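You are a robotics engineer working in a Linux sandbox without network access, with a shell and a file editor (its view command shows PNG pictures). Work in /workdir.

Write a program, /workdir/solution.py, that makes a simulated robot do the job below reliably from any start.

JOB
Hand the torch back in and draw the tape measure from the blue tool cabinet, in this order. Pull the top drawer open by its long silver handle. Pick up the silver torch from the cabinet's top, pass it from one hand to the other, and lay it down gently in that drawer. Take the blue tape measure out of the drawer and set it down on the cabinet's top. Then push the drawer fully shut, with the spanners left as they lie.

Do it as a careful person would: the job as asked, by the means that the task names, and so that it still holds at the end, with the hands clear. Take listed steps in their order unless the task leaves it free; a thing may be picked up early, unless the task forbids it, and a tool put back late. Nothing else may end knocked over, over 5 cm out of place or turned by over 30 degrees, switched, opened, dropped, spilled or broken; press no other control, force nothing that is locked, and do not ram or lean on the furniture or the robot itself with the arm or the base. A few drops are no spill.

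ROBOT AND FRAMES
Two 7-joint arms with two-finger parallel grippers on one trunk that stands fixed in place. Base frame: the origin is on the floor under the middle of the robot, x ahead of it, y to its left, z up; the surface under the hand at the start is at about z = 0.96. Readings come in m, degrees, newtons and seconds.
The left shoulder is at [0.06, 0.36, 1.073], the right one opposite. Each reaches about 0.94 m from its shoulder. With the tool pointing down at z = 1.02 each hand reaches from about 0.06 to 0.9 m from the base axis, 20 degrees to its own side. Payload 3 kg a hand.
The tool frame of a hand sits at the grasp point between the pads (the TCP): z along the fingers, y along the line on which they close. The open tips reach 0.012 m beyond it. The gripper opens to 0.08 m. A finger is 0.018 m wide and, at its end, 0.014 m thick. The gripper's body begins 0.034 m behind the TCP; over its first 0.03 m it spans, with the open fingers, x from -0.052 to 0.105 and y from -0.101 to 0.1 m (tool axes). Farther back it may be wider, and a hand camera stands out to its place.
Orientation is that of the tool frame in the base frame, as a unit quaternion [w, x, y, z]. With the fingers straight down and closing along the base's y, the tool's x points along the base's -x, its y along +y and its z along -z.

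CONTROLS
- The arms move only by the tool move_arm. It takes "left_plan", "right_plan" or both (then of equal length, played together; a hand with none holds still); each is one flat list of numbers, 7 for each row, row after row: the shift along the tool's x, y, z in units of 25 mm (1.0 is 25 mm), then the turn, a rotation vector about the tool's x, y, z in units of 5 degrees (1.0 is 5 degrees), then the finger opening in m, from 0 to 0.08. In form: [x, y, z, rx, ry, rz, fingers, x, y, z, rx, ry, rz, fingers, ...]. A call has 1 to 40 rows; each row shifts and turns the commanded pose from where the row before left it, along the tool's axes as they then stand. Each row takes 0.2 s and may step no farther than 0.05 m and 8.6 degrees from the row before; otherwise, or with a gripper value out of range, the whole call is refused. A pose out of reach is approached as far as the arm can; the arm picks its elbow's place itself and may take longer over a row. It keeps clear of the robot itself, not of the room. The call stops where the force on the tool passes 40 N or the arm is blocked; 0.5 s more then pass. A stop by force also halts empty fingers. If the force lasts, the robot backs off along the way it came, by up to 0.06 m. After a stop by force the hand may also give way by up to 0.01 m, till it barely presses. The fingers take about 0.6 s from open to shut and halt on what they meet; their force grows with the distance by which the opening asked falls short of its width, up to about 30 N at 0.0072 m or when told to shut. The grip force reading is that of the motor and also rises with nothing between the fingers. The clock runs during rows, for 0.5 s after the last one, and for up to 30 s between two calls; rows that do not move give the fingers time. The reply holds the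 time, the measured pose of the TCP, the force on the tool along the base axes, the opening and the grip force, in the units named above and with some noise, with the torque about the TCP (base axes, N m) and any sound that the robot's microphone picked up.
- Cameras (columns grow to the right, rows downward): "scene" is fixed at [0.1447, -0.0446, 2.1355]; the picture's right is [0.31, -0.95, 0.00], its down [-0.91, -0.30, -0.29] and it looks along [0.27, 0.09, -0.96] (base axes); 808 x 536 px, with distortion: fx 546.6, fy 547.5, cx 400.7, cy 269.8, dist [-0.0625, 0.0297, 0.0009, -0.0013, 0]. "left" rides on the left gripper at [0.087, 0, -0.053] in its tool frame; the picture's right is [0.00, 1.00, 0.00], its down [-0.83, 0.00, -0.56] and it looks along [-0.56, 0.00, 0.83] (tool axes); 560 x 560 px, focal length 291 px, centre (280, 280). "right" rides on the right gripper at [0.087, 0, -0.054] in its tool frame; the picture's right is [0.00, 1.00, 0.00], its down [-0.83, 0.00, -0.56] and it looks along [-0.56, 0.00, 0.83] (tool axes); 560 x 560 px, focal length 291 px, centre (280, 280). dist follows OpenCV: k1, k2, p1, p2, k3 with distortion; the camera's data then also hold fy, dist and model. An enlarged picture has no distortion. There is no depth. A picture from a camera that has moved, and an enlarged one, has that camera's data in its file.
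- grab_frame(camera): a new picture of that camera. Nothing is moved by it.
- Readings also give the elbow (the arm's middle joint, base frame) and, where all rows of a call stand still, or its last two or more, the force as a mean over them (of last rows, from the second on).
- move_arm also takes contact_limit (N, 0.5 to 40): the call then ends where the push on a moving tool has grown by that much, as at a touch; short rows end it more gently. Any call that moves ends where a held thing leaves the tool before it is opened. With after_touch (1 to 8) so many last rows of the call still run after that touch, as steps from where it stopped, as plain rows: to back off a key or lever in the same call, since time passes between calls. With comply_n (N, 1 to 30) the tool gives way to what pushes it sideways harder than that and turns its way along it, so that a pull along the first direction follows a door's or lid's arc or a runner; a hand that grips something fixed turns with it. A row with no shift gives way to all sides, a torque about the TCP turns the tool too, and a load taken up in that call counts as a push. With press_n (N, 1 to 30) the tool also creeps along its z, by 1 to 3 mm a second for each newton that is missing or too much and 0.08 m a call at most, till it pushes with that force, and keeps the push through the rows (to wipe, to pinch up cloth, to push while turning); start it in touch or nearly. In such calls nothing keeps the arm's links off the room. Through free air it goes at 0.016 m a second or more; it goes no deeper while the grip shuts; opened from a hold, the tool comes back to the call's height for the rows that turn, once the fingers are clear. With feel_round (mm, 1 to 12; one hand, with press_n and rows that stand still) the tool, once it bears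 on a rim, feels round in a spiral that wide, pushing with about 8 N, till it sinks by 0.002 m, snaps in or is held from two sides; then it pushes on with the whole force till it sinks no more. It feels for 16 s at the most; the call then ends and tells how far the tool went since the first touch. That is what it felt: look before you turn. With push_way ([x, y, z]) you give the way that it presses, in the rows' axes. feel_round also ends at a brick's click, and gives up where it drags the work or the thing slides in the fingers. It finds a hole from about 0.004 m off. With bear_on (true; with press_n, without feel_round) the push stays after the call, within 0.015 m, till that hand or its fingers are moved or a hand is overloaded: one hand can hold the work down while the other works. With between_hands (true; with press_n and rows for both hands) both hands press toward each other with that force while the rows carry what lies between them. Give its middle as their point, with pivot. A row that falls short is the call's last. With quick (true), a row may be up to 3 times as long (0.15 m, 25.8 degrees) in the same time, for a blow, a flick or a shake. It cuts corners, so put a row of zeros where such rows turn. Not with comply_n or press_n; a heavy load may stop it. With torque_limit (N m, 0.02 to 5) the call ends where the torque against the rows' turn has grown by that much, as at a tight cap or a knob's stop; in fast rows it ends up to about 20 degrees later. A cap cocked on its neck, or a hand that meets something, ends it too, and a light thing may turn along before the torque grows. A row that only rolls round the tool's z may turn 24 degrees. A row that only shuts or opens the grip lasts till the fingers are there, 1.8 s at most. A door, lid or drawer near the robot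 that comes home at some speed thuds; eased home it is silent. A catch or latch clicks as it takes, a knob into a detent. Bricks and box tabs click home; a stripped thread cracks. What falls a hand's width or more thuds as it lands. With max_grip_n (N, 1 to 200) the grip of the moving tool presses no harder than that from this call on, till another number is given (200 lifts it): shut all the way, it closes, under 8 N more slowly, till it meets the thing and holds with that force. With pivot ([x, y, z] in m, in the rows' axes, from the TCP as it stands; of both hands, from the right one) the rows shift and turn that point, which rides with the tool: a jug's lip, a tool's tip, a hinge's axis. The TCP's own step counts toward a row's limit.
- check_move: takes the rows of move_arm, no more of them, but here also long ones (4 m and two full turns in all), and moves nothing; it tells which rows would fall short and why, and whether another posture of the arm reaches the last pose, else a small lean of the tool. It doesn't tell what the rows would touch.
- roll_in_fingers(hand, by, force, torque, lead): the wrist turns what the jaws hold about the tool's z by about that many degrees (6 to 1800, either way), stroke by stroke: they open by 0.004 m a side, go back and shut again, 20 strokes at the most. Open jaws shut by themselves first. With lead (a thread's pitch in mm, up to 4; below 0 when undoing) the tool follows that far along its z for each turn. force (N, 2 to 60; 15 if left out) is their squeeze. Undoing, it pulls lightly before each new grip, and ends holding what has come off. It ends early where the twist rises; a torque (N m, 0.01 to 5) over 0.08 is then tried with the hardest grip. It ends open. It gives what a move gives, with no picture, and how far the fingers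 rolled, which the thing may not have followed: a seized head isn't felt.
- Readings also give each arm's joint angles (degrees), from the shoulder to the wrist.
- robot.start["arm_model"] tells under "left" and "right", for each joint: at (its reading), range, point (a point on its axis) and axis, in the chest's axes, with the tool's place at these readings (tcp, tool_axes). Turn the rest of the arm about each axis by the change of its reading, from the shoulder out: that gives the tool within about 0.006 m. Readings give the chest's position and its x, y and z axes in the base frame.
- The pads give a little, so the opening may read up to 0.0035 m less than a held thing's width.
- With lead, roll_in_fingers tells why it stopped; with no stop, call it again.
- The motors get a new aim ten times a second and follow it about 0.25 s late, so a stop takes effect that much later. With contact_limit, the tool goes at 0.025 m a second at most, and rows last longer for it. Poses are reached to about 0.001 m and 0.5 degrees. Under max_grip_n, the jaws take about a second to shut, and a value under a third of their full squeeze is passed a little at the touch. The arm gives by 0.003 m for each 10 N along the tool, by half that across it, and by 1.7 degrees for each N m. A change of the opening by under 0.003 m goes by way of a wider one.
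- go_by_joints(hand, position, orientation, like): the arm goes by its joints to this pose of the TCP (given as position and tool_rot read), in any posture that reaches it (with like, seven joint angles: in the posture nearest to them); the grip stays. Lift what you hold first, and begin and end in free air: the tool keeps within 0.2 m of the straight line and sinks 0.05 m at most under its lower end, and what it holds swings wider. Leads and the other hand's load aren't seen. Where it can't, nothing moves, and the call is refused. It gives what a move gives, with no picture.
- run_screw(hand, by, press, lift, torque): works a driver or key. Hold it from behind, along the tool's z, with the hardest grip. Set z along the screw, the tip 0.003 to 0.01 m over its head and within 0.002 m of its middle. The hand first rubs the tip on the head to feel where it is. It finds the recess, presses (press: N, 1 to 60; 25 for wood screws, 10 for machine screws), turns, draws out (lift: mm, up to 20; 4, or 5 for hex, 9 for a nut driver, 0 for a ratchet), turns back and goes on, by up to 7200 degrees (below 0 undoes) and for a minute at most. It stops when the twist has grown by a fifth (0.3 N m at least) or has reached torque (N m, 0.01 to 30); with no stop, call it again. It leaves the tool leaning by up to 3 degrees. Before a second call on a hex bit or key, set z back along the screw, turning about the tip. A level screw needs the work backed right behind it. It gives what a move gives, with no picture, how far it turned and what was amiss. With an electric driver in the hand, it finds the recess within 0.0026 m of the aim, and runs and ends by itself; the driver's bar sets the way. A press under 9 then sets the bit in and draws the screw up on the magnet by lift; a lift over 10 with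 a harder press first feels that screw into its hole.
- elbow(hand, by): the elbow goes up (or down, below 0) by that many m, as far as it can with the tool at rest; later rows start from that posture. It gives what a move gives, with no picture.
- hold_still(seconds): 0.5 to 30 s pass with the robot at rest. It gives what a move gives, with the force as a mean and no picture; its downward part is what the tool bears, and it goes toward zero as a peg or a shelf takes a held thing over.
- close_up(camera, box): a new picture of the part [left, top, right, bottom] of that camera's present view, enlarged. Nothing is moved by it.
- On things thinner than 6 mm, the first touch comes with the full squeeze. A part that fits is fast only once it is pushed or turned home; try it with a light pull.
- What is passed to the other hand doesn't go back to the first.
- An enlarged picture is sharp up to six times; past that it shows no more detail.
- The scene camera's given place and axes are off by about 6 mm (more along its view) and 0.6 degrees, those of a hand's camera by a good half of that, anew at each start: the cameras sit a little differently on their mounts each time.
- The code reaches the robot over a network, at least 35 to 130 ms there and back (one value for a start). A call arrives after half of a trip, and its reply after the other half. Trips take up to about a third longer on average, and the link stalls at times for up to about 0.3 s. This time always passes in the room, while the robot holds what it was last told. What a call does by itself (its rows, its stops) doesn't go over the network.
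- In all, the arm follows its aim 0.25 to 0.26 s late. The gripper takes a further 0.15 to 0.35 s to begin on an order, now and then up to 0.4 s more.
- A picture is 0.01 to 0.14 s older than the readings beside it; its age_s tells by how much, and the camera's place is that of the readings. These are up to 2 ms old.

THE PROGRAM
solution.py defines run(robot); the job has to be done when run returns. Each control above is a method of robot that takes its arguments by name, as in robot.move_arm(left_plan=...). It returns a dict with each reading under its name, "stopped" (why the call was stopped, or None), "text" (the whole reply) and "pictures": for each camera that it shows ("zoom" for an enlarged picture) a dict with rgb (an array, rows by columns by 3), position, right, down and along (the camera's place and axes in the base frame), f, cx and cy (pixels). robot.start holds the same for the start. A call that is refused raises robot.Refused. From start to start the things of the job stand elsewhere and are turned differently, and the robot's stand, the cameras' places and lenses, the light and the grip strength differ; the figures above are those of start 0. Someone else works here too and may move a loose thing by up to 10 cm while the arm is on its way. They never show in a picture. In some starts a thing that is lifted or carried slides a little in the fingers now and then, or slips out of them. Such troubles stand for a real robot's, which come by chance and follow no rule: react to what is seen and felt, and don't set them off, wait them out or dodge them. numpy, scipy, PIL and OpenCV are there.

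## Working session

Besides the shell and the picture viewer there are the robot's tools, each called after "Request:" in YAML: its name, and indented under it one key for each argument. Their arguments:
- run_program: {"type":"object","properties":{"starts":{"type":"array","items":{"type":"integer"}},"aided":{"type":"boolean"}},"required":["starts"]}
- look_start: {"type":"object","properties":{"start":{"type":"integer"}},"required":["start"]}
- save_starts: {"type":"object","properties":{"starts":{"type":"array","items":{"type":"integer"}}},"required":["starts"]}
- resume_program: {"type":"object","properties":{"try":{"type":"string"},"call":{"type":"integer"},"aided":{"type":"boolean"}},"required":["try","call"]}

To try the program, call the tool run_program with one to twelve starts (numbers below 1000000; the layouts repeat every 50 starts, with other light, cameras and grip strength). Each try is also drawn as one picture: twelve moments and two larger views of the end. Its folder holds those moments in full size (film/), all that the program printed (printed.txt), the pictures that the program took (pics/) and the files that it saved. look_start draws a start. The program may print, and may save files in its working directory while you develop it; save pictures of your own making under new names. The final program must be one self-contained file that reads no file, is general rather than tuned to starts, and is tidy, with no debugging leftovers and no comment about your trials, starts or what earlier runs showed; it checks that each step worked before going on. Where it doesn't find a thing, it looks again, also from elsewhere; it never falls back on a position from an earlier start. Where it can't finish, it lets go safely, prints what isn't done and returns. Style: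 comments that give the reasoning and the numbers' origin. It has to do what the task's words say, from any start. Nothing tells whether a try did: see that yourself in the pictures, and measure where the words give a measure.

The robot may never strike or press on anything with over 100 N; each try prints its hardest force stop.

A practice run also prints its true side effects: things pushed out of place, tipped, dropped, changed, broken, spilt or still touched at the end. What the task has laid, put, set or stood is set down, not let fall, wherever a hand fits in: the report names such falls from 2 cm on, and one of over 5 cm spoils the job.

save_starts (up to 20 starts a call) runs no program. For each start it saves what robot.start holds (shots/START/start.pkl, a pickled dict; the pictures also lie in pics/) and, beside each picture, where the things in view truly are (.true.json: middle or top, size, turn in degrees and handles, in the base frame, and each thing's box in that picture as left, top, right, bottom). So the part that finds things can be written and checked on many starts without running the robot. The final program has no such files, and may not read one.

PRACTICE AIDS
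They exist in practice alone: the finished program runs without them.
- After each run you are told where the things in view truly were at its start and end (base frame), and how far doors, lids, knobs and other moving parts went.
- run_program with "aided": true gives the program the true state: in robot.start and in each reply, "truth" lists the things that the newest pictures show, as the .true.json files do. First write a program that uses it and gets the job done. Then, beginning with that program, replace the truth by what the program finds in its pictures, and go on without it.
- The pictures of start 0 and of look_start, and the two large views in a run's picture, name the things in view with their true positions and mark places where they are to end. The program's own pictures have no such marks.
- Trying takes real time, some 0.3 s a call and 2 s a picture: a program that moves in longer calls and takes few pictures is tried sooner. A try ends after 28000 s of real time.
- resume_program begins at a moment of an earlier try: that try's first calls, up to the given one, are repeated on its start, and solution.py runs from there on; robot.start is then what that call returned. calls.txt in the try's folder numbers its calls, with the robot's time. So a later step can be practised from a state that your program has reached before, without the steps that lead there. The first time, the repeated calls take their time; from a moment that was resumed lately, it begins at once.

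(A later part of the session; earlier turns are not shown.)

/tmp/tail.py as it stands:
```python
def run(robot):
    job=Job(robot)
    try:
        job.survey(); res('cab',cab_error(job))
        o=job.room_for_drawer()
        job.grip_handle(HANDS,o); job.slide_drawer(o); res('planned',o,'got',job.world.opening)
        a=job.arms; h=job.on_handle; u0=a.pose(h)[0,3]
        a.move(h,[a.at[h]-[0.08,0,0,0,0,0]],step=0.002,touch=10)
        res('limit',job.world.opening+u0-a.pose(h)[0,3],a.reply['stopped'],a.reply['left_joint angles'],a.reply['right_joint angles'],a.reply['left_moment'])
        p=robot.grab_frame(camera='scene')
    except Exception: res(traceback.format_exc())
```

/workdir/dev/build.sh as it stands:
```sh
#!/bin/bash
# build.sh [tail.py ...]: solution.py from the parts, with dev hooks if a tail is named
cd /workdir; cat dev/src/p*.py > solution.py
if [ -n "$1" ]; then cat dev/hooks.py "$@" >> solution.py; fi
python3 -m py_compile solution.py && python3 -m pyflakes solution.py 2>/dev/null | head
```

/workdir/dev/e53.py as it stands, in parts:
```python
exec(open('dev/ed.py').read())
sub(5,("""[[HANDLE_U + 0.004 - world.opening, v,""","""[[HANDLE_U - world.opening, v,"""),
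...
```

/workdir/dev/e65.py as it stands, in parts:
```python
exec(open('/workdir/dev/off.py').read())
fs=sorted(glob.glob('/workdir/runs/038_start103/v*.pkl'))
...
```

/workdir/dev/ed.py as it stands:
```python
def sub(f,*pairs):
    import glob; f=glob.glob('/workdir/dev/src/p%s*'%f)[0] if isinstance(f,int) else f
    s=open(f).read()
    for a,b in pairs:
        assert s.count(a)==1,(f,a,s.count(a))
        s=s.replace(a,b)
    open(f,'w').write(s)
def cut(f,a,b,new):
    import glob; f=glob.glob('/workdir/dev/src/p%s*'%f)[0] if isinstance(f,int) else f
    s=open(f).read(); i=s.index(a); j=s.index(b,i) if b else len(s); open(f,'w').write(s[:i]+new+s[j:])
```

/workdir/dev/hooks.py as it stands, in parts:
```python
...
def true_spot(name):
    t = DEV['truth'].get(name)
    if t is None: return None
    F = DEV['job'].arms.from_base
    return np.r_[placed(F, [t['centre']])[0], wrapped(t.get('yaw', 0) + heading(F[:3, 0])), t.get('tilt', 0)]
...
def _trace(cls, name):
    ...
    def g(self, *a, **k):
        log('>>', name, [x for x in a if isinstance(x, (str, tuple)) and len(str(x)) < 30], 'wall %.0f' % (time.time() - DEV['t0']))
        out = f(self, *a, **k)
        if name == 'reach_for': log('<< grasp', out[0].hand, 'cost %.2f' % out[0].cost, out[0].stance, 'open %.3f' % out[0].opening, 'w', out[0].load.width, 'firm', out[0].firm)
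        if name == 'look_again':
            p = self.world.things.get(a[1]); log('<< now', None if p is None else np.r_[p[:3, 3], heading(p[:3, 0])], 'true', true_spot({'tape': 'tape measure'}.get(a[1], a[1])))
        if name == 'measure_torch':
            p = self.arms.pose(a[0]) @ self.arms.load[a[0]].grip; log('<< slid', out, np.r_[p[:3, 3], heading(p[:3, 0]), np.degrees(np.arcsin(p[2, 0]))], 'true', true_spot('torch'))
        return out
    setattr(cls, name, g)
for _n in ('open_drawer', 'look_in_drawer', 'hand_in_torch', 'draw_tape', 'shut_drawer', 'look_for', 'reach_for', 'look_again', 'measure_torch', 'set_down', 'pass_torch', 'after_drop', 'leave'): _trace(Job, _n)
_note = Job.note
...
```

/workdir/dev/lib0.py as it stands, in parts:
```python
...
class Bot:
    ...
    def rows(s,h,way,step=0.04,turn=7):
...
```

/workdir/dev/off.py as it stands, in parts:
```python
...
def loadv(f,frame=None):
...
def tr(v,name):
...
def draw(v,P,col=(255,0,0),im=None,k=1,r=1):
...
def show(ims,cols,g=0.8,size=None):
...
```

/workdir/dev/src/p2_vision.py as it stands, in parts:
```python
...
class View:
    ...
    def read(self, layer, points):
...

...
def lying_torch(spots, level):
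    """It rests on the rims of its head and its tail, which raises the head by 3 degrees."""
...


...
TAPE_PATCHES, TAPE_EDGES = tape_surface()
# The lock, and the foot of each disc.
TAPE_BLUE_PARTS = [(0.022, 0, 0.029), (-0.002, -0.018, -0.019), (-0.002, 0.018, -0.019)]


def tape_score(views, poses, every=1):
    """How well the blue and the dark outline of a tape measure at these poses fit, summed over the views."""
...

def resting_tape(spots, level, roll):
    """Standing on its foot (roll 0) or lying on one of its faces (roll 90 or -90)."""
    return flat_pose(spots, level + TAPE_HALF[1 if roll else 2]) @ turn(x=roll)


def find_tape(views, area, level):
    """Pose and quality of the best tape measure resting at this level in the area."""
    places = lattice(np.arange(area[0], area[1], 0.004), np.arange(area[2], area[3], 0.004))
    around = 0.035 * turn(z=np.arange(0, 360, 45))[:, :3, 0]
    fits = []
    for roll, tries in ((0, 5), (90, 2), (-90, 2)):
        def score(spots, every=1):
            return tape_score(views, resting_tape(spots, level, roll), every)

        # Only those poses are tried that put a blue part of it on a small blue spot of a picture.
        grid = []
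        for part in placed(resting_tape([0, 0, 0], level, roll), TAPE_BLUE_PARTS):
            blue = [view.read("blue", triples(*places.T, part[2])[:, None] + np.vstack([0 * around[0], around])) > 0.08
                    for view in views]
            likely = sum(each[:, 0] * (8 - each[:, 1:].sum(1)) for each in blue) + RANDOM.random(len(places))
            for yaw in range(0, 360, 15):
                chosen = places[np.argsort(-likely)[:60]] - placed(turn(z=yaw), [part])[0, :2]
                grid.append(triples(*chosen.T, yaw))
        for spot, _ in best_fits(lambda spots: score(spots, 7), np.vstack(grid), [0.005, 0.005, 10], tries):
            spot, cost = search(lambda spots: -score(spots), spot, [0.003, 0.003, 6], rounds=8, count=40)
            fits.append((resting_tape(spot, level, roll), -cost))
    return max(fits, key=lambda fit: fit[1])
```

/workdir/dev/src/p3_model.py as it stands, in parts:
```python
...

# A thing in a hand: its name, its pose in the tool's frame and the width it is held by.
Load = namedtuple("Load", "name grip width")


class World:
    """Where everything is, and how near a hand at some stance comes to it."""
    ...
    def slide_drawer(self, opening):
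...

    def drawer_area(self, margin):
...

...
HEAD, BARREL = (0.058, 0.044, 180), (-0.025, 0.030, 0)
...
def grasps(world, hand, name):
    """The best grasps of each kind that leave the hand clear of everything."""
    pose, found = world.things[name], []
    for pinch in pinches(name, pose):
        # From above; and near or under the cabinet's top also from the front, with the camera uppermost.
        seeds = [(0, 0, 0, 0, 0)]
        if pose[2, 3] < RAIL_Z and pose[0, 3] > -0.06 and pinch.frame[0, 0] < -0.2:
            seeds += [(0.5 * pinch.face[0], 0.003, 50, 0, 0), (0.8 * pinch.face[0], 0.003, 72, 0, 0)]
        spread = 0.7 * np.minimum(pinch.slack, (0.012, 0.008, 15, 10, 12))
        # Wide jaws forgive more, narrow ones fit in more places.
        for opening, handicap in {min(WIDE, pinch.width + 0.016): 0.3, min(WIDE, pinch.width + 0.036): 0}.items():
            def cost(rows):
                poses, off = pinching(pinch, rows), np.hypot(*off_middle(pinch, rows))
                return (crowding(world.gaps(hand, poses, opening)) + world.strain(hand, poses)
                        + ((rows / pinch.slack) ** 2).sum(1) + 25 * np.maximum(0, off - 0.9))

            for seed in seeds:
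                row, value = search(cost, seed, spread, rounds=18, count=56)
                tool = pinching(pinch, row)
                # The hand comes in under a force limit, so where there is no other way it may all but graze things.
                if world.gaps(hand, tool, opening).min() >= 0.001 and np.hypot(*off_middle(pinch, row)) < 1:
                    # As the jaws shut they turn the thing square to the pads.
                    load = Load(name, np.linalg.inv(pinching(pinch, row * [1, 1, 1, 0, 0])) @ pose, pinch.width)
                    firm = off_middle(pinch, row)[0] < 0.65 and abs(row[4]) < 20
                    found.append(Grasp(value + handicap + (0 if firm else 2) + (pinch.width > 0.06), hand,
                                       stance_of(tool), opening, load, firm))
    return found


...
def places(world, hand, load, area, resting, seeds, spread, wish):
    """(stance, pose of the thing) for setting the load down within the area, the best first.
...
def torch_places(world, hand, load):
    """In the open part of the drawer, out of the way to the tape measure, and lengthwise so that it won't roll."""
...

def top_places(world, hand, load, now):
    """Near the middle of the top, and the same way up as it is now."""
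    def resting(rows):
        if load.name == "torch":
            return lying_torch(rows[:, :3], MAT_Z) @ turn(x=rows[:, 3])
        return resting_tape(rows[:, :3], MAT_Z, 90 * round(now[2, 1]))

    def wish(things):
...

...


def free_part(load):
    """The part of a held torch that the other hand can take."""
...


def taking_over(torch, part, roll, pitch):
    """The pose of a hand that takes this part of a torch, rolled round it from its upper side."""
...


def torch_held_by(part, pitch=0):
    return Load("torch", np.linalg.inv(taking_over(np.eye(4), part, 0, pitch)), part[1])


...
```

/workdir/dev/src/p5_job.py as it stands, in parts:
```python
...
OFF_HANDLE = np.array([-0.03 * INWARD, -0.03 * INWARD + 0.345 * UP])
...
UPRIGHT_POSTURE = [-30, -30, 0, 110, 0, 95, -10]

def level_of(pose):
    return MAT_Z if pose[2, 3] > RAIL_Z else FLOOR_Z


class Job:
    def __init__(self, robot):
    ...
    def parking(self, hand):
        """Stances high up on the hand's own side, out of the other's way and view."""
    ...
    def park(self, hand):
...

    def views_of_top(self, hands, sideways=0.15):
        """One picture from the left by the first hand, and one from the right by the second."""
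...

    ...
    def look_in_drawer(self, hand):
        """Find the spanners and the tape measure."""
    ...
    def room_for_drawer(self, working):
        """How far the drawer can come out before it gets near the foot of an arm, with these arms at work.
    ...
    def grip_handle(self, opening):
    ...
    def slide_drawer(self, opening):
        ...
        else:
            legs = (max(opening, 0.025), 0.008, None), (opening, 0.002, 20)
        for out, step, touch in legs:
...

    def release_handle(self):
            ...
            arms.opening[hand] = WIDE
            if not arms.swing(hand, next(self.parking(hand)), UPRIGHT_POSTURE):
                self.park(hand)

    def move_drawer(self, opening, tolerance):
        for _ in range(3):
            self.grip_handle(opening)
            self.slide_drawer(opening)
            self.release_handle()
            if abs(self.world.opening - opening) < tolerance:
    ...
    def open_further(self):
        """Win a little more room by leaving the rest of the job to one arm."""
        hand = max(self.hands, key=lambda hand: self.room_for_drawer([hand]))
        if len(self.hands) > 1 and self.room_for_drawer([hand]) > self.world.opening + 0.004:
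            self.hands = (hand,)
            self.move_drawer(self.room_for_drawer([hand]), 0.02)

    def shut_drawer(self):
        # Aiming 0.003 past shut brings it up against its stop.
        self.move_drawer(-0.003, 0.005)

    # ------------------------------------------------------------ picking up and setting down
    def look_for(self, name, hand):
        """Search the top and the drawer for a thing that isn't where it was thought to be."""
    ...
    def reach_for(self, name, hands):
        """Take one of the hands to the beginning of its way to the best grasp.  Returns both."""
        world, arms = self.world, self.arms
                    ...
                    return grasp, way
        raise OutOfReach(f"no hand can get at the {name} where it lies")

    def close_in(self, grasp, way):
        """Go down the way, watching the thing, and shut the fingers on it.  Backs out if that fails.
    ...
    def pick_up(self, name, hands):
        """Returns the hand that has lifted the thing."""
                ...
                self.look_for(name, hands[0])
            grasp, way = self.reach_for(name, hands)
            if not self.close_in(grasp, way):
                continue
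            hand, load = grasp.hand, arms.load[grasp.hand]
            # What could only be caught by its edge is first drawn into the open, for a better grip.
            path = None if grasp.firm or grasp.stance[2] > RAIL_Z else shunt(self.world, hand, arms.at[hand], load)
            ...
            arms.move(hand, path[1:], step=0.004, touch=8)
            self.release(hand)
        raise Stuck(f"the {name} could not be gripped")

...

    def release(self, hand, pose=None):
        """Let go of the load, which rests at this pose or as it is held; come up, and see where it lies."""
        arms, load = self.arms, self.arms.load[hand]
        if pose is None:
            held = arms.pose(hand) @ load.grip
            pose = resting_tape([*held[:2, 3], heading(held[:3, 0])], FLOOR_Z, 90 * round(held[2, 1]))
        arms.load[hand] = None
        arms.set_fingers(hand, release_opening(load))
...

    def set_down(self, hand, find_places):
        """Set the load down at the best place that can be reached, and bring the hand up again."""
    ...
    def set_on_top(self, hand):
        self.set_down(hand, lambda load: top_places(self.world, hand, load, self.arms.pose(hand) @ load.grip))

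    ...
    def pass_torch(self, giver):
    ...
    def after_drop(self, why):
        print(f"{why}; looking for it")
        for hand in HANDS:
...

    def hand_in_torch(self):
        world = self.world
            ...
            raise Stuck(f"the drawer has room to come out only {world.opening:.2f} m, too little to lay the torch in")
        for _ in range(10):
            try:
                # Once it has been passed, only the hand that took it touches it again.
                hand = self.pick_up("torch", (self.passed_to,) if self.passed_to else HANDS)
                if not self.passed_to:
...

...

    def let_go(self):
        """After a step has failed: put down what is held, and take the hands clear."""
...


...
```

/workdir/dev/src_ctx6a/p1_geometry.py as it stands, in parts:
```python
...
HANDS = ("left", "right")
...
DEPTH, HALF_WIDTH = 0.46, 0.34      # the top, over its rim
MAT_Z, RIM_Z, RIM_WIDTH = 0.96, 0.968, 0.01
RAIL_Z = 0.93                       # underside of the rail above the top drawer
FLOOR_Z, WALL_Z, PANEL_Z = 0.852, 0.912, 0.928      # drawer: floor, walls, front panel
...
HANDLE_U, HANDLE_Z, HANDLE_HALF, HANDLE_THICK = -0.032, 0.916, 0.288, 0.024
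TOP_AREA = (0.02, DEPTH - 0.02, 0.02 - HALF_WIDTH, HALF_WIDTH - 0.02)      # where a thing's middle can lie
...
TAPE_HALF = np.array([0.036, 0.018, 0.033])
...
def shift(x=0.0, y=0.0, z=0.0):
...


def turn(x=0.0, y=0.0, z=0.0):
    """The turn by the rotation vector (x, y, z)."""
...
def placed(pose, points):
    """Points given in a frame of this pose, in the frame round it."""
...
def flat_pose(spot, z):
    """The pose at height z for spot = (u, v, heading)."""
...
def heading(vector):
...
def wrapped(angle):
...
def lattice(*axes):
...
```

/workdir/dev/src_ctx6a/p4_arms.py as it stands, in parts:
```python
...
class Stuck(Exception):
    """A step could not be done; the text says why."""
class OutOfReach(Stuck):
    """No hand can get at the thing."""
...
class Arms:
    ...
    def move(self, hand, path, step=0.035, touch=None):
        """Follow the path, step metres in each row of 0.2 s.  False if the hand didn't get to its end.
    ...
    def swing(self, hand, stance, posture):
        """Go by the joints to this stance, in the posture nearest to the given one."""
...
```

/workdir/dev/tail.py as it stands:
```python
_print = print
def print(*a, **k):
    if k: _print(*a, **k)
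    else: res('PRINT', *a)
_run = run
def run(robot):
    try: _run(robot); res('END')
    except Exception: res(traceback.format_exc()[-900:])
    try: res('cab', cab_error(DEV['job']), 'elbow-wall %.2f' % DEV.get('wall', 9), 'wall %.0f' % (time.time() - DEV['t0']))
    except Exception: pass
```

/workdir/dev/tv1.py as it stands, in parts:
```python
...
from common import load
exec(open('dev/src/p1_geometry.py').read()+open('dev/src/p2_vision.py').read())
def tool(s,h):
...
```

```bash
cd /workdir && python3 - <<'EOF'
exec(open('dev/ed.py').read())
cut(2,'def resting_tape(','def find_tape(','''# How it comes to rest: on its foot, on either face, or on either end, tipped 10 degrees towards its round top.
TAPE_RESTS = [shift(z=TAPE_HALF[2])] + [shift(z=TAPE_HALF[1]) @ turn(x=roll) for roll in (90, -90)]
TAPE_RESTS += [shift(z=0.034) @ turn(y=pitch) for pitch in (100, -100)]


''')
sub(2,('''    for roll, tries in ((0, 5), (90, 2), (-90, 2)):
''','''    for rest, tries in zip(TAPE_RESTS, (5, 2, 2, 2, 2)):
'''),
('tape_score(views, resting_tape(spots, level, roll), every)','tape_score(views, flat_pose(spots, level) @ rest, every)'),
('placed(resting_tape([0, 0, 0], level, roll), TAPE_BLUE_PARTS)','placed(shift(z=level) @ rest, TAPE_BLUE_PARTS)'),
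('fits.append((resting_tape(spot, level, roll), -cost))','fits.append((flat_pose(spot, level) @ rest, -cost))'),
('''TAPE_BLUE_PARTS = [(0.022, 0, 0.029), (-0.002, -0.018, -0.019), (-0.002, 0.018, -0.019)]
''','''TAPE_BLUE_PARTS = [(0.022, 0, 0.029), (-0.002, -0.018, -0.019), (-0.002, 0.018, -0.019)]
'''))
s=open('dev/src/p2_vision.py').read()
i=s.index('# How it comes to rest'); j=s.index('def find_tape(')
blk=s[i:j].rstrip('\n')+'\n'; s=s[:i]+s[j:]
k='(-0.002, 0.018, -0.019)]\n'; s=s.replace(k,k+blk); open('dev/src/p2_vision.py','w').write(s)
sub(3,('''# A thing in a hand: its name, its pose in the tool's frame and the width it is held by.
Load = namedtuple("Load", "name grip width")
''','''# A thing in a hand: its name, its pose in the tool's frame, the width it is held by, and
# its pose at rest on the origin, the way up that it was found.
Load = namedtuple("Load", "name grip width rest")


def level_of(pose):
    """What a thing at this pose lies on."""
    return MAT_Z if pose[2, 3] > RAIL_Z else FLOOR_Z


def spot_under(load, tool):
    """The spot (u, v, heading) for load.rest that lies under the load as a hand at this pose holds it."""
    held = tool @ load.grip
    return np.r_[held[:2, 3], heading((held @ np.linalg.inv(load.rest))[:3, 0])]
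'''),
('''    pose, found = world.things[name], []
''','''    pose, found = world.things[name], []
    rest = shift(*-pose[:2, 3], -level_of(pose)) @ pose
'''),
('''@ pose, pinch.width)
''','''@ pose, pinch.width, rest)
'''),
('''    return Load("torch", np.linalg.inv(taking_over(np.eye(4), part, 0, pitch)), part[1])
''','''    return Load("torch", np.linalg.inv(taking_over(np.eye(4), part, 0, pitch)), part[1], lying_torch([0, 0, 0], 0))
'''))
cut(3,'def top_places(','def free_part(','''def top_places(world, hand, load, tool):
    """Near the middle of the top, and turned little from how the hand at this pose holds it."""
    def resting(rows):
        # Only the torch lies the same when it is rolled.
        return flat_pose(rows[:, :3], MAT_Z) @ load.rest @ turn(x=rows[:, 3] * (load.name == "torch"))

    def wish(things):
        turned = wrapped(heading((things @ np.linalg.inv(load.rest))[:, :3, 0]) - now) / 180
        return (((things[:, :2, 3] - (0.4 * DEPTH, 0)) / (0.1, 0.15)) ** 2).sum(1) + turned ** 2

    now = spot_under(load, tool)[2]
    seeds = lattice(np.linspace(0.07, DEPTH - 0.07, 4), np.linspace(-0.22, 0.22, 12), now + np.arange(0, 360, 45), [0])
    return places(world, hand, load, TOP_AREA, resting, seeds, [0.015, 0.015, 12, 15], wish)


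''')
sub(5,('''def level_of(pose):
    return MAT_Z if pose[2, 3] > RAIL_Z else FLOOR_Z


''',''),
('''    def release(self, hand, pose=None):
        """Let go of the load, which rests at this pose or as it is held; come up, and see where it lies."""
        arms, load = self.arms, self.arms.load[hand]
        if pose is None:
            held = arms.pose(hand) @ load.grip
            pose = resting_tape([*held[:2, 3], heading(held[:3, 0])], FLOOR_Z, 90 * round(held[2, 1]))
''','''    def release(self, hand, pose):
        """Let go of the load, which rests at this pose; come up, and see where it lies."""
        arms, load = self.arms, self.arms.load[hand]
'''),
('''            self.release(hand)
        raise Stuck(f"the {name} could not be gripped")''','''            self.release(hand, flat_pose(spot_under(load, arms.pose(hand)), FLOOR_Z) @ load.rest)
        raise OutOfReach(f"no hand could get hold of the {name} where it lies")'''),
('top_places(self.world, hand, load, self.arms.pose(hand) @ load.grip)','top_places(self.world, hand, load, self.arms.pose(hand))'),
('''best grasp.  Returns both."""''','''best grasp.  Returns both, or None."""'''),
('''        raise OutOfReach(f"no hand can get at the {name} where it lies")
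''','''        return None
'''),
('''            grasp, way = self.reach_for(name, hands)
            if not self.close_in(grasp, way):
                continue
            hand, load = grasp.hand, arms.load[grasp.hand]
''','''            # The search for grasps is a random one, so it is worth repeating even if it finds none.
            approach = self.reach_for(name, hands)
            if approach is None or not self.close_in(*approach):
                continue
            grasp = approach[0]
            hand, load = grasp.hand, arms.load[grasp.hand]
'''),
# drawer
('''            legs = (max(opening, 0.025), 0.008, None), (opening, 0.002, 20)''','''            legs = (min(was, 0.025), 0.008, None), (opening, 0.002, 20)'''),
('''            if not arms.swing(hand, next(self.parking(hand)), UPRIGHT_POSTURE):
                self.park(hand)

    def move_drawer(self, opening, tolerance):
        for _ in range(3):
            self.grip_handle(opening)
            self.slide_drawer(opening)
''','''            self.swing_back(hand)

    def swing_back(self, hand):
        """From high over the handle to the parking place, with the hand pointing down again."""
        arms = self.arms
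        # Between the post and the other arm there may be no room for that; the hand then comes forward first.
        for u in np.linspace(arms.at[hand][0], HANDLE_U + OFF_HANDLE[1, 0], 3):
            arms.move(hand, [np.r_[u, arms.at[hand][1], HANDLE_Z + OFF_HANDLE[1, 2], arms.at[hand][3:]]])
            if any(arms.swing(hand, stance, UPRIGHT_POSTURE) for stance in self.parking(hand)):
                return
        self.park(hand)

    def move_drawer(self, opening, tolerance, beyond=0.0):
        for _ in range(3):
            self.grip_handle(opening - beyond)
            self.slide_drawer(opening - beyond)
'''),
('''        """Win a little more room by leaving the rest of the job to one arm."""
        hand = max(self.hands, key=lambda hand: self.room_for_drawer([hand]))
        if len(self.hands) > 1 and self.room_for_drawer([hand]) > self.world.opening + 0.004:
            self.hands = (hand,)
            self.move_drawer(self.room_for_drawer([hand]), 0.02)
''','''        """Win a little more room by leaving the rest of the job to one arm.  False if none is to be had."""
        hand = max(self.hands, key=lambda hand: self.room_for_drawer([hand]))
        if len(self.hands) == 1 or self.room_for_drawer([hand]) < self.world.opening + 0.004:
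            return False
        self.hands = (hand,)
        self.move_drawer(self.room_for_drawer([hand]), 0.02)
        return True
'''),
('''        # Aiming 0.003 past shut brings it up against its stop.
        self.move_drawer(-0.003, 0.005)
''','''        # The opening is known to some 0.003.  Aiming twice that past shut brings the drawer up against
        # its stop, with some 20 N as the arm gives 0.003 for each 10 N; there the hand falls short.
        self.move_drawer(0, 0.005, beyond=0.006)
'''))
cut(5,'    def hand_in_torch(','    def let_go(','''    def lies_at(self, name, level, hand):
        """Whether the thing lies at this level.  The hand looks for it if its place isn't known."""
        if name not in self.world.things:
            self.look_for(name, hand)
        return level_of(self.world.things[name]) == level

    def hand_in_torch(self):
        world = self.world
        self.look_in_drawer("right")
        # What has been passed can't be passed back, so it is only picked up if it can be got in.
        if not any(torch_places(world, hand, torch_held_by(part)) for hand in HANDS for part in (HEAD, BARREL)):
            raise Stuck(f"the drawer has room to come out only {world.opening:.2f} m, too little to lay the torch in")
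        for _ in range(10):
            try:
                # Once it has been passed, only the hand that took it touches it again.
                hand = self.pick_up("torch", (self.passed_to,) if self.passed_to else HANDS)
                if not self.passed_to:
                    self.pass_torch(hand)
                self.set_down(self.passed_to, lambda load: torch_places(world, self.passed_to, load))
            except Dropped as why:
                self.after_drop(why)
                continue
            except OutOfReach as why:
                if not (self.passed_to and self.lies_at("torch", FLOOR_Z, self.passed_to)):
                    raise
                print(f"The torch is in the drawer, but fell there instead of being laid down: {why}.")
            if self.lies_at("torch", FLOOR_Z, self.passed_to):
                return
        raise Stuck("the torch could not be laid in the drawer")

    def draw_tape(self):
        world = self.world
        if "tape" not in world.things or not any(grasp.firm for hand in HANDS for grasp in grasps(world, hand, "tape")):
            self.open_further()
        hand = self.hands[0]
        for _ in range(10):
            try:
                hand = self.pick_up("tape", self.hands)
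                self.set_on_top(hand)
            except Dropped as why:
                self.after_drop(why)
                continue
            except OutOfReach as why:
                if self.lies_at("tape", MAT_Z, hand):
                    print(f"The tape measure is on the top, but fell there instead of being set down: {why}.")
                elif not self.open_further():
                    raise
            if self.lies_at("tape", MAT_Z, hand if hand in self.hands else self.hands[0]):
                return
        raise Stuck("the tape measure could not be set down on the top")

''')
sub(5,('''        hand = self.hands[0]
        for _ in range(10):
            try:
                hand = self.pick_up("tape", self.hands)
                self.set_on_top(hand)
''','''        for _ in range(10):
            try:
                self.set_on_top(self.pick_up("tape", self.hands))
'''),('self.lies_at("tape", MAT_Z, hand):','self.lies_at("tape", MAT_Z, self.hands[0]):'),
('hand if hand in self.hands else self.hands[0]','self.hands[0]'),
('''        print(f"{why}; looking for it")''','''        print(f"Looking again: {why}.")'''))
sub('dev/hooks.py',("if name == 'reach_for': log","if name == 'reach_for' and out: log"))
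EOF
dev/build.sh; awk 'length>120{print FILENAME": "FNR": "length}' dev/src/*.py
cat > dev/e66.py <<'EOF'
exec(open('/workdir/dev/off.py').read())
vs=[loadv(f) for f in sorted(glob.glob('/workdir/runs/039_start213/v*.pkl'))]
top=[k for k,v in enumerate(vs) if 'views_of_top' in v.d['where'] and 'look_for' in v.d['where']]
def rep(tag,views,area):
    t=time.time(); p,q=find_tape(views,area,MAT_Z); print(tag,p[:3,3],'up',p[2,:3],'yaxis %.0f'%heading(p[:3,1]),'q%.2f'%q,'%.1fs'%(time.time()-t)); return p
for a in top[:4:2]: p=rep(a,vs[a:a+2],TOP_AREA)
near=[k for k,v in enumerate(vs) if k>top[0] and 'look_again' in v.d['where']]
for k in near[:6]: print(k,tape_score([vs[k]],p[None])); rep(k,[vs[k]],(.02,.2,-.25,-.02))
show([draw(vs[k],placed(p,TAPE_EDGES[::4,:3])) for k in (top[0],top[1],top[2],top[3],near[0],near[1])],3,size=420)
EOF
python3 dev/e66.py
```

```text
14 [ 0.091 -0.134  0.994] up [ 0.985  0.    -0.174] yaxis -23 q0.43 70.6s
21 [ 0.09  -0.133  0.994] up [ 0.985  0.    -0.174] yaxis -24 q0.55 76.6s
28 [0.341]
28 [ 0.091 -0.14   0.994] up [ 0.985  0.    -0.174] yaxis -17 q0.63 5.8s
29 [0.355]
29 [ 0.091 -0.14   0.994] up [ 0.985  0.    -0.174] yaxis -17 q0.59 4.1s
30 [0.197]
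30 [ 0.082 -0.136  0.994] up [-0.985  0.    -0.174] yaxis -40 q0.18 11.2s
31 [0.25]
31 [ 0.086 -0.137  0.994] up [ 0.985  0.    -0.174] yaxis -32 q0.47 12.2s
46 [0.386]
46 [ 0.086 -0.138  0.994] up [ 0.985  0.    -0.174] yaxis -28 q0.61 11.7s
47 [0.371]
47 [ 0.091 -0.139  0.994] up [ 0.985  0.    -0.174] yaxis -17 q0.59 3.0s
```

View /workdir/dev/sheet.png

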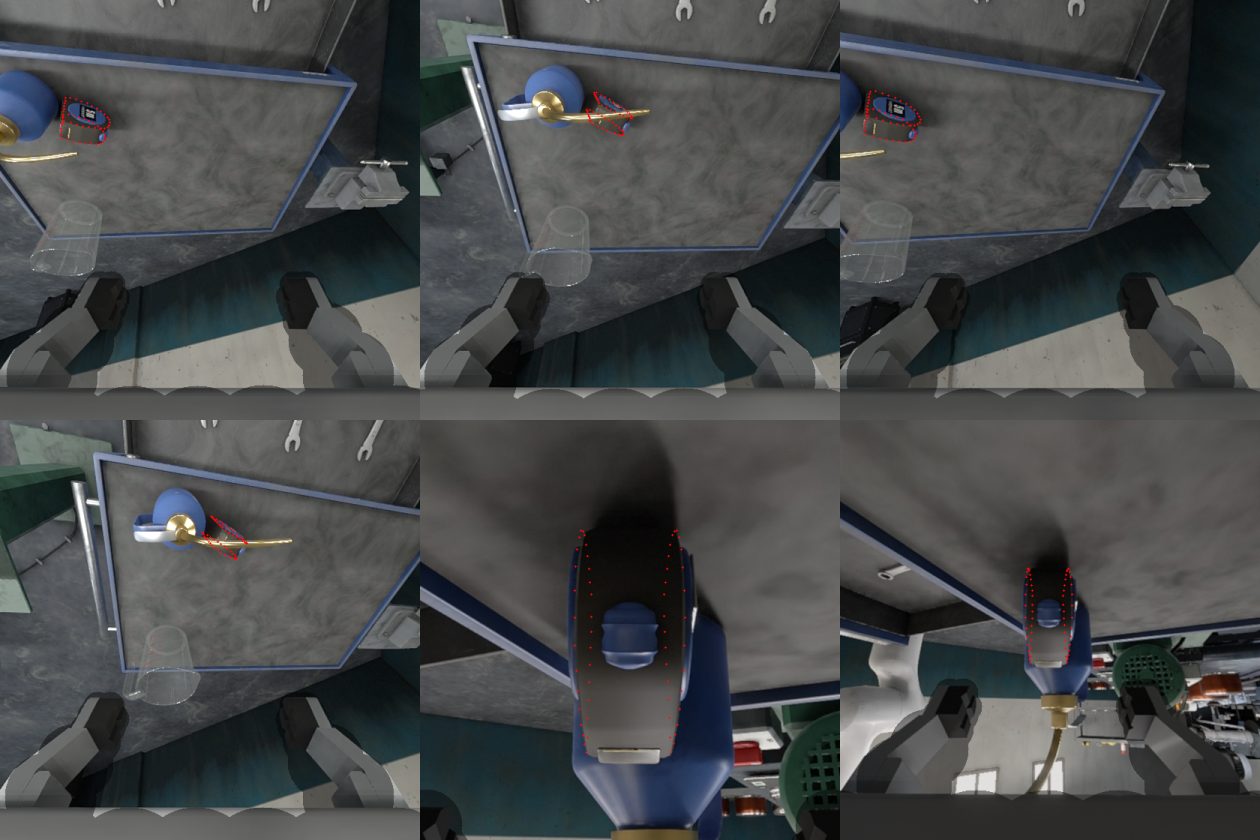

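```bash
cd /workdir; nproc; uptime; cat > dev/e67.py <<'EOF'
import os; os.environ['OMP_NUM_THREADS']=os.environ['OPENBLAS_NUM_THREADS']='1'
exec(open('/workdir/dev/off.py').read())
cv2.setNumThreads(0)
from multiprocessing import Pool
def one(d):
    vs=[loadv(f) for f in sorted(glob.glob(d+'/v*.pkl'))[:9]]
    vs=[v for v in vs if 'look_in_drawer' in v.d['where']]
    t=[x for v in vs for x in tr(v,'tape measure')]
    if not t: return None
    w=World({}); w.opening=vs[0].d['opening']; t0=time.process_time()
    p,q=find_tape(vs,w.drawer_area(.015),FLOOR_Z); F=vs[0].d['frame']
    e=p[:2,3]-placed(F,[t[0]['centre']])[0,:2]; dy=(heading(p[:3,1])-90-t[0]['yaw']-heading(F[:3,0])+90)%180-90
    return d.split('/')[-1],len(vs),(e*1000).round(),round(dy),round(p[2,2],2),round(q,2),round(time.process_time()-t0,1)
with Pool(6) as P: R=[r for r in P.map(one,sorted(glob.glob('/workdir/runs/03[5689]_*'))) if r]
print(len(R),'time',np.mean([r[-1] for r in R]),max(r[-1] for r in R),'minq',min(r[5] for r in R))
for r in R:
    if r[4]<.9 or np.abs(r[2]).max()>6 or abs(r[3])>8: print(r)
EOF
time python3 dev/e67.py
```

```text
2
 21:13:31 up  4:07,  0 users,  load average: 0.78, 1.25, 1.86
45 time 10.004444444444443 18.5 minq 0.32
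('036_start91', 4, array([-3., -2.]), -2, np.float64(-0.17), np.float64(1.59), 14.3)
('038_start64', 5, array([-8., 17.]), -9, np.float64(1.0), np.float64(0.32), 15.9)
('039_start200', 4, array([-3., -1.]), -4, np.float64(-0.17), np.float64(1.7), 13.8)
('039_start208', 4, array([-5.,  1.]), 2, np.float64(-0.17), np.float64(1.38), 13.5)
real	3m57.385s
user	6m8.172s
sys	1m28.496s
```

```bash
cd /workdir && cat > dev/e68.py <<'EOF'
import os; os.environ['OMP_NUM_THREADS']=os.environ['OPENBLAS_NUM_THREADS']='1'
exec(open('/workdir/dev/off.py').read())
ALL=list(TAPE_RESTS)
def per(vs,area,level):
    global TAPE_RESTS
    out=[]
    for r in ALL:
        TAPE_RESTS=[r]; out.append(round(float(find_tape(vs,area,level)[1]),2))
    return out
for d in ('036_start91','039_start200','039_start208','039_start227'):
    vs=[loadv(f) for f in sorted(glob.glob('/workdir/runs/'+d+'/v*.pkl'))[:9]]
    vs=[v for v in vs if 'look_in_drawer' in v.d['where']]
    w=World({}); w.opening=vs[0].d['opening']; print(d,per(vs,w.drawer_area(.015),FLOOR_Z),flush=True)
vs=[loadv(f) for f in sorted(glob.glob('/workdir/runs/039_start213/v*.pkl'))]
for k in ([14,15],[21,22],[28,29],[46,47]): print(k,per([vs[i] for i in k],(.02,.2,-.25,-.02),MAT_Z),flush=True)
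EOF
time python3 dev/e68.py
```

```text
036_start91 [1.39, 0.24, 0.49, 1.43, 1.14]
039_start200 [1.37, 0.14, 0.12, 1.71, 1.31]
039_start208 [1.18, 0.67, 0.74, 1.38, 0.95]
039_start227 [0.73, 0.16, 0.18, 0.68, 0.45]
[14, 15] [-0.04, -0.32, -0.01, 0.17, 0.43]
[21, 22] [0.39, -0.0, -0.01, 0.31, 0.55]
[28, 29] [0.47, 0.44, 0.2, 0.11, 1.07]
[46, 47] [0.32, 0.44, 0.3, -0.83, 1.18]
real	2m12.726s
user	2m1.765s
sys	0m11.446s
```

```bash
cd /workdir && python3 - <<'EOF'
exec(open('dev/ed.py').read())
sub(2,('''    for rest, tries in zip(TAPE_RESTS, (5, 2, 2, 2, 2)):
''','''    # On an end it looks much as on its foot, but only a fall leaves it so; those fits count for less.
    for rest, tries, weight in zip(TAPE_RESTS, (5, 2, 2, 2, 2), (1, 1, 1, 0.75, 0.75)):
'''),('@ rest, -cost))','@ rest, -cost * weight))'))
EOF
dev/build.sh dev/tail.py; dev/lg 216 '#107 ' 150 | grep -E 'left the|find_tape.*q0.[3-9]|find_tape.*q1|grasp|now|n3 .*w0.0[0-6]|PRINT|STOP|>> (shut|look_for)' | cut -c1-120 | head -30
```

```text
#107 t212 R n17 [-0.09 -0.233 1.06] [2. -3. 37.] w0.0001 F [-0.2, -0.9, 0.0] q [23 -30 6 151 4 55 -11] STOP17: the held 
RES PRINT the tape slipped out of the right hand; looking for it
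>> look_for ['tape', 'right'] wall 190
 find_tape [-0.079 -0.252 0.87 -91.201] q0.64 true [-0.08 -0.25 0.868 -87.959 90.] 2.9s
<< grasp left cost 11.04 [-0.081 -0.252 0.887 -1.374 -23.137 -89.972] open 0.080 w 0.066 firm True
<< now [-0.081 -0.252 0.87 -92.984] true [-0.08 -0.25 0.868 -87.959 90.]
<< now [-0.082 -0.251 0.87 -93.619] true [-0.08 -0.25 0.868 -87.959 90.]
<< now [-0.082 -0.25 0.87 -98.074] true [-0.08 -0.25 0.868 -87.959 90.]
#133 t258 L n3 [-0.084 -0.253 0.887] [-1. -23. -90.] w0.0549 F [0.0, -0.5, 0.0] q [-71 -42 129 113 21 29 -38] 
>> look_for ['tape', 'right'] wall 224
 find_tape [-0.067 -0.252 0.87 -90.752] q0.64 true [-0.068 -0.251 0.868 -89.959 90.] 2.3s
#159 t308 R n3 [-0.338 -0.185 0.916] [-0. -90. 90.] w0.0240 F [-0.4, -1.1, -0.4] q [83 10 33 165 -65 98 86] 
#162 t312 R n10 [-0.363 -0.185 0.916] [-0. -90. 90.] w0.0240 F [0.9, -2.2, 0.5] q [85 12 35 162 -61 100 86] T10 STOP10: 
#163 t314 R n3 [-0.364 -0.182 0.916] [-0. -90. 90.] w0.0601 F [-0.2, 0.0, 0.1] q [85 12 35 162 -61 100 86] 
<< grasp right cost 4.43 [-0.093 -0.251 0.881 -25.386 -14.237 96.297] open 0.080 w 0.066 firm True
 find_tape [-0.091 -0.249 0.87 72.982] q1.56 true [-0.093 -0.251 0.868 -89.959 90.] 6.0s
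<< now [-0.091 -0.249 0.87 72.982] true [-0.093 -0.251 0.868 -89.959 90.]
<< grasp right cost 3.40 [-0.092 -0.251 0.882 4.054 -8.416 61.769] open 0.080 w 0.066 firm True
<< now [-0.092 -0.25 0.87 79.056] true [-0.093 -0.251 0.868 -89.959 90.]
 find_tape [-0.093 -0.25 0.87 87.92] q1.50 true [-0.093 -0.251 0.868 -89.959 90.] 4.2s
<< now [-0.093 -0.25 0.87 87.92] true [-0.093 -0.251 0.868 -89.959 90.]
<< grasp right cost 4.68 [-0.094 -0.25 0.883 -8.534 -12.451 90.226] open 0.080 w 0.066 firm True
<< now [-0.092 -0.249 0.87 86.853] true [-0.093 -0.251 0.868 -89.959 90.]
<< now [-0.093 -0.249 0.87 85.375] true [-0.093 -0.251 0.868 -89.959 90.]
<< now [-0.093 -0.25 0.87 87.789] true [-0.093 -0.251 0.868 -89.959 90.]
#191 t365 R n3 [-0.095 -0.25 0.883] [-9. -13. 90.] w0.0689 F [-0.1, -0.2, -0.2] q [-2 -10 31 164 -27 19 -37] 
#192 t366 R n3 [-0.095 -0.25 0.883] [-9. -13. 90.] w0.0689 F [0.4, 0.5, 0.9] q [-2 -10 31 164 -27 19 -37] 
#197 t376 R n12 [0.046 0.017 1.137] [-8. -5. 109.] w0.0000 F [-0.1, 1.9, -1.3] q [21 19 28 86 -18 81 -57] STOP12: the he
RES PRINT the tape slipped out of the right hand; looking for it
>> look_for ['tape', 'right'] wall 298
```

Request:
run_program:
  starts: [213,216,230,250,258,277]
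  aided: true

```text
start 213: the program ran to its end; ended at 310 s after 154 calls; force stops 0; side effects: none; picture: runs/040_start213/film.png
truly, at the start (base frame, m): top tool cabinet drawer middle [0.671, 0.01, 0.872], slid to 0.0 (shut 0.0, open 0.375); torch middle [0.691, 0.266, 0.982], turned -37.0 degrees; tool cabinet top top [0.77, 0.01, 0.96], turned -90.0 degrees; oil can middle [0.601, -0.18, 1.053], turned -80.0 degrees; measuring jug middle [0.9, -0.23, 1.032], turned -60.0 degrees
truly, at the end (base frame, m): top tool cabinet drawer middle [0.671, 0.01, 0.872], slid to 0.0 (shut 0.0, open 0.375); torch middle [0.674, 0.101, 0.871], turned -12.0 degrees; tape measure middle [0.723, 0.036, 0.976], turned -148.0 degrees; tool cabinet top top [0.77, 0.01, 0.96], turned -90.0 degrees; polisher switch middle [0.565, -0.67, 0.933], turned to 0.0 degrees (shut 0.0, open 90.0)
truly, parts that move: top tool cabinet drawer slides from 0 (shut) to 375 (open) mm: 0 at the start, 0 to 367.7 on the way, 0 at the end; polisher switch turns from 0 (shut) to 90 (open) degrees: 0 at the start, 0 to 0 on the way, 0 at the end; vice screw bar turns from 0 (shut) to 200 (open) degrees: 0 at the start, 0 to 0 on the way, 0 at the end; vice jaw slides from 0 (shut) to 80 (open) mm: 0 at the start, 0 to 0 on the way, 0 at the end

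start 216: the program ran to its end; ended at 377 s after 191 calls; force stops 0; side effects: none; picture: runs/040_start216/film.png
truly, at the start (base frame, m): top tool cabinet drawer middle [0.621, 0.06, 0.872], slid to 0.0 (shut 0.0, open 0.375); torch middle [0.664, 0.2, 0.982], turned -144.0 degrees; tool cabinet top top [0.72, 0.06, 0.96], turned -90.0 degrees; oil can middle [0.62, -0.076, 1.053], turned -80.0 degrees; measuring jug middle [0.85, -0.18, 1.032], turned -60.0 degrees
truly, at the end (base frame, m): top tool cabinet drawer middle [0.621, 0.06, 0.872], slid to -0.0 (shut 0.0, open 0.375); torch middle [0.69, 0.149, 0.87], turned -164.0 degrees; tape measure middle [0.645, 0.1, 0.976], turned -168.0 degrees; tool cabinet top top [0.72, 0.06, 0.96], turned -90.0 degrees; polisher switch middle [0.515, -0.62, 0.933], turned to 0.0 degrees (shut 0.0, open 90.0)
truly, parts that move: top tool cabinet drawer slides from 0 (shut) to 375 (open) mm: 0 at the start, 0 to 306.6 on the way, -0 at the end; polisher switch turns from 0 (shut) to 90 (open) degrees: 0 at the start, 0 to 0 on the way, 0 at the end; vice screw bar turns from 0 (shut) to 200 (open) degrees: 0 at the start, 0 to 0 on the way, 0 at the end; vice jaw slides from 0 (shut) to 80 (open) mm: 0 at the start, 0 to 0 on the way, 0 at the end

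start 230: the program ran to its end; ended at 269 s after 134 calls; force stops 0; side effects: none; picture: runs/040_start230/film.png
truly, at the start (base frame, m): top tool cabinet drawer middle [0.517, -0.22, 0.872], slid to 0.0 (shut 0.0, open 0.375); torch middle [0.824, -0.123, 0.982], turned -23.0 degrees; tool cabinet top top [0.587, -0.29, 0.96], turned -135.0 degrees; oil can middle [0.429, -0.401, 1.053], turned -125.0 degrees; measuring jug middle [0.509, -0.552, 1.032], turned -105.0 degrees
truly, at the end (base frame, m): top tool cabinet drawer middle [0.517, -0.22, 0.872], slid to -0.0 (shut 0.0, open 0.375); torch middle [0.639, -0.205, 0.871], turned 136.0 degrees; tape measure middle [0.556, -0.255, 0.993], turned -84.0 degrees; tool cabinet top top [0.587, -0.29, 0.96], turned -135.0 degrees; measuring jug middle [0.509, -0.552, 1.032], turned -105.0 degrees; oil can middle [0.429, -0.401, 1.053], turned -125.0 degrees
truly, parts that move: top tool cabinet drawer slides from 0 (shut) to 375 (open) mm: 0 at the start, 0 to 369.3 on the way, -0 at the end; second tool cabinet drawer slides from 0 (shut) to 375 (open) mm: 0 at the start, 0 to 0 on the way, 0 at the end; third tool cabinet drawer slides from 0 (shut) to 375 (open) mm: 0 at the start, 0 to 0 on the way, 0 at the end; fourth tool cabinet drawer slides from 0 (shut) to 375 (open) mm: 0 at the start, 0 to 0 on the way, 0 at the end; vice jaw slides from 0 (shut) to 80 (open) mm: 0 at the start, 0 to 0 on the way, 0 at the end; vice screw bar turns from 0 (shut) to 200 (open) degrees: 0 at the start, 0 to 0 on the way, 0 at the end

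start 250: the program ran to its end; ended at 361 s after 163 calls; force stops 0; side effects: none; picture: runs/040_start250/film.png
truly, at the start (base frame, m): top tool cabinet drawer middle [0.571, 0.01, 0.872], slid to 0.0 (shut 0.0, open 0.375); torch middle [0.739, 0.178, 0.982], turned -106.0 degrees; tool cabinet top top [0.67, 0.01, 0.96], turned -90.0 degrees; oil can middle [0.57, -0.23, 1.053], turned -80.0 degrees; measuring jug middle [0.8, -0.23, 1.032], turned -60.0 degrees
truly, at the end (base frame, m): top tool cabinet drawer middle [0.571, 0.01, 0.872], slid to 0.0 (shut 0.0, open 0.375); torch middle [0.617, 0.107, 0.872], turned 16.0 degrees; tape measure middle [0.624, 0.009, 0.993], turned 57.0 degrees; tool cabinet top top [0.67, 0.01, 0.96], turned -90.0 degrees; polisher switch middle [0.465, -0.67, 0.933], turned to 0.0 degrees (shut 0.0, open 90.0)
truly, parts that move: top tool cabinet drawer slides from 0 (shut) to 375 (open) mm: 0 at the start, 0 to 288.1 on the way, 0 at the end; polisher switch turns from 0 (shut) to 90 (open) degrees: 0 at the start, 0 to 0 on the way, 0 at the end; second tool cabinet drawer slides from 0 (shut) to 375 (open) mm: 0 at the start, 0 to 0 on the way, 0 at the end; third tool cabinet drawer slides from 0 (shut) to 375 (open) mm: 0 at the start, 0 to 0 on the way, 0 at the end; fourth tool cabinet drawer slides from 0 (shut) to 375 (open) mm: 0 at the start, 0 to 0 on the way, 0 at the end; vice screw bar turns from 0 (shut) to 200 (open) degrees: 0 at the start, 0 to 0 on the way, 0 at the end; vice jaw slides from 0 (shut) to 80 (open) mm: 0 at the start, 0 to 0 on the way, 0 at the end

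start 258: the program ran to its end; ended at 364 s after 170 calls; force stops 0; side effects: none; picture: runs/040_start258/film.png
truly, at the start (base frame, m): top tool cabinet drawer middle [0.571, 0.06, 0.872], slid to -0.0 (shut 0.0, open 0.375); torch middle [0.764, 0.035, 0.982], turned -119.0 degrees; tool cabinet top top [0.67, 0.06, 0.96], turned -90.0 degrees; oil can middle [0.57, -0.178, 1.053], turned -80.0 degrees; measuring jug middle [0.8, -0.18, 1.032], turned -60.0 degrees
truly, at the end (base frame, m): top tool cabinet drawer middle [0.571, 0.06, 0.872], slid to 0.0 (shut 0.0, open 0.375); torch middle [0.613, 0.137, 0.872], turned -18.0 degrees; tape measure middle [0.621, 0.061, 0.993], turned 57.0 degrees; tool cabinet top top [0.67, 0.06, 0.96], turned -90.0 degrees; polisher switch middle [0.465, -0.62, 0.933], turned to 0.0 degrees (shut 0.0, open 90.0)
truly, parts that move: top tool cabinet drawer slides from 0 (shut) to 375 (open) mm: -0 at the start, -0 to 281.9 on the way, 0 at the end; polisher switch turns from 0 (shut) to 90 (open) degrees: 0 at the start, 0 to 0 on the way, 0 at the end

start 277: the program ran to its end; ended at 375 s after 168 calls; force stops 0; side effects: none; picture: runs/040_start277/film.png
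truly, at the start (base frame, m): top tool cabinet drawer middle [0.571, 0.01, 0.872], slid to 0.0 (shut 0.0, open 0.375); torch middle [0.568, 0.257, 0.982], turned 101.0 degrees; tool cabinet top top [0.67, 0.01, 0.96], turned -90.0 degrees; oil can middle [0.631, -0.18, 1.053], turned -80.0 degrees; measuring jug middle [0.8, -0.23, 1.032], turned -60.0 degrees
truly, at the end (base frame, m): top tool cabinet drawer middle [0.571, 0.01, 0.872], slid to -0.0 (shut 0.0, open 0.375); torch middle [0.621, -0.067, 0.872], turned -8.0 degrees; tape measure middle [0.624, 0.01, 0.993], turned 0.0 degrees; tool cabinet top top [0.67, 0.01, 0.96], turned -90.0 degrees; polisher switch middle [0.465, -0.67, 0.933], turned to 0.0 degrees (shut 0.0, open 90.0)
truly, parts that move: top tool cabinet drawer slides from 0 (shut) to 375 (open) mm: 0 at the start, 0 to 287.8 on the way, -0 at the end; vice screw bar turns from 0 (shut) to 200 (open) degrees: 0 at the start, 0 to 0 on the way, 0 at the end; vice jaw slides from 0 (shut) to 80 (open) mm: 0 at the start, 0 to 0 on the way, 0 at the end; polisher switch turns from 0 (shut) to 90 (open) degrees: 0 at the start, 0 to 0 on the way, 0 at the end
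```

```bash
cd /workdir && dev/sm 40
```

```text
== 040_start213
   open 0.368 depth -0.058 lat -0.076 yaw -130 err [-0. 3.]
   #97 SLIP R [-0.104 -0.122 1.056]
== 040_start216
   open 0.307 depth -0.032 lat -0.262 yaw -139 err [-1. -1.]
   #71 SLIP R [-0. 0.115 1.05]
   #136 SLIP R [0.147 0.08 1.082]
== 040_start230
   open 0.369 depth -0.008 lat -0.101 yaw -43 err [-1. -4.]
   #98 inhand [-38.2 -2. 11.7] yaw 0.4 tilt 0 M [0.05, 
   #102 t206 L n17 [0.172 0.011 1.038] [-41. -50. 141.] w0.0314 F [-0.3, 0.1, -2.1] T4 STOP11: touch
   #103 t208 L n29 [0.172 0.011 1.038] [-41. -50. 141.] w0.0314 F [0.4, 0.1, 0.5] T5 STOP4: touch
   #109 REFUSED go_by_joints it found no way there; nothing moved
   #109 REFUSED go_by_joints it found no way there; nothing moved
   #109 REFUSED go_by_joints it found no way there; nothing moved
   #109 REFUSED go_by_joints it found no way there; nothing moved
   #109 REFUSED go_by_joints it found no way there; nothing moved
   #109 REFUSED go_by_joints it found no way there; nothing moved
   #109 REFUSED go_by_joints it found no way there; nothing moved
== 040_start250
   open 0.282 depth 0.062 lat -0.080 yaw 78 err [-2. 1.]
   cab [0.31 3.25 -0.43] elbow-wall 0.36 wall 293
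== 040_start258
   open 0.258 depth 0.024 lat -0.243 yaw 61 err [2. -1.]
   #104 t230 R n10 [-0.315 -0.182 0.916] [-0. -90. 90.] w0.0239 F [-0.3, -0.2, 0.0] T10 STOP10: touch
== 040_start277
   open 0.277 depth 0.094 lat 0.102 yaw -7 err [-1. 3.]
```

```bash
cd /workdir; rm -rf dev/src_ctx6a; cp -r dev/src dev/src_ctx6b; rm -f runs/0[012]*/v*.pkl
```

```text
(no output)
```

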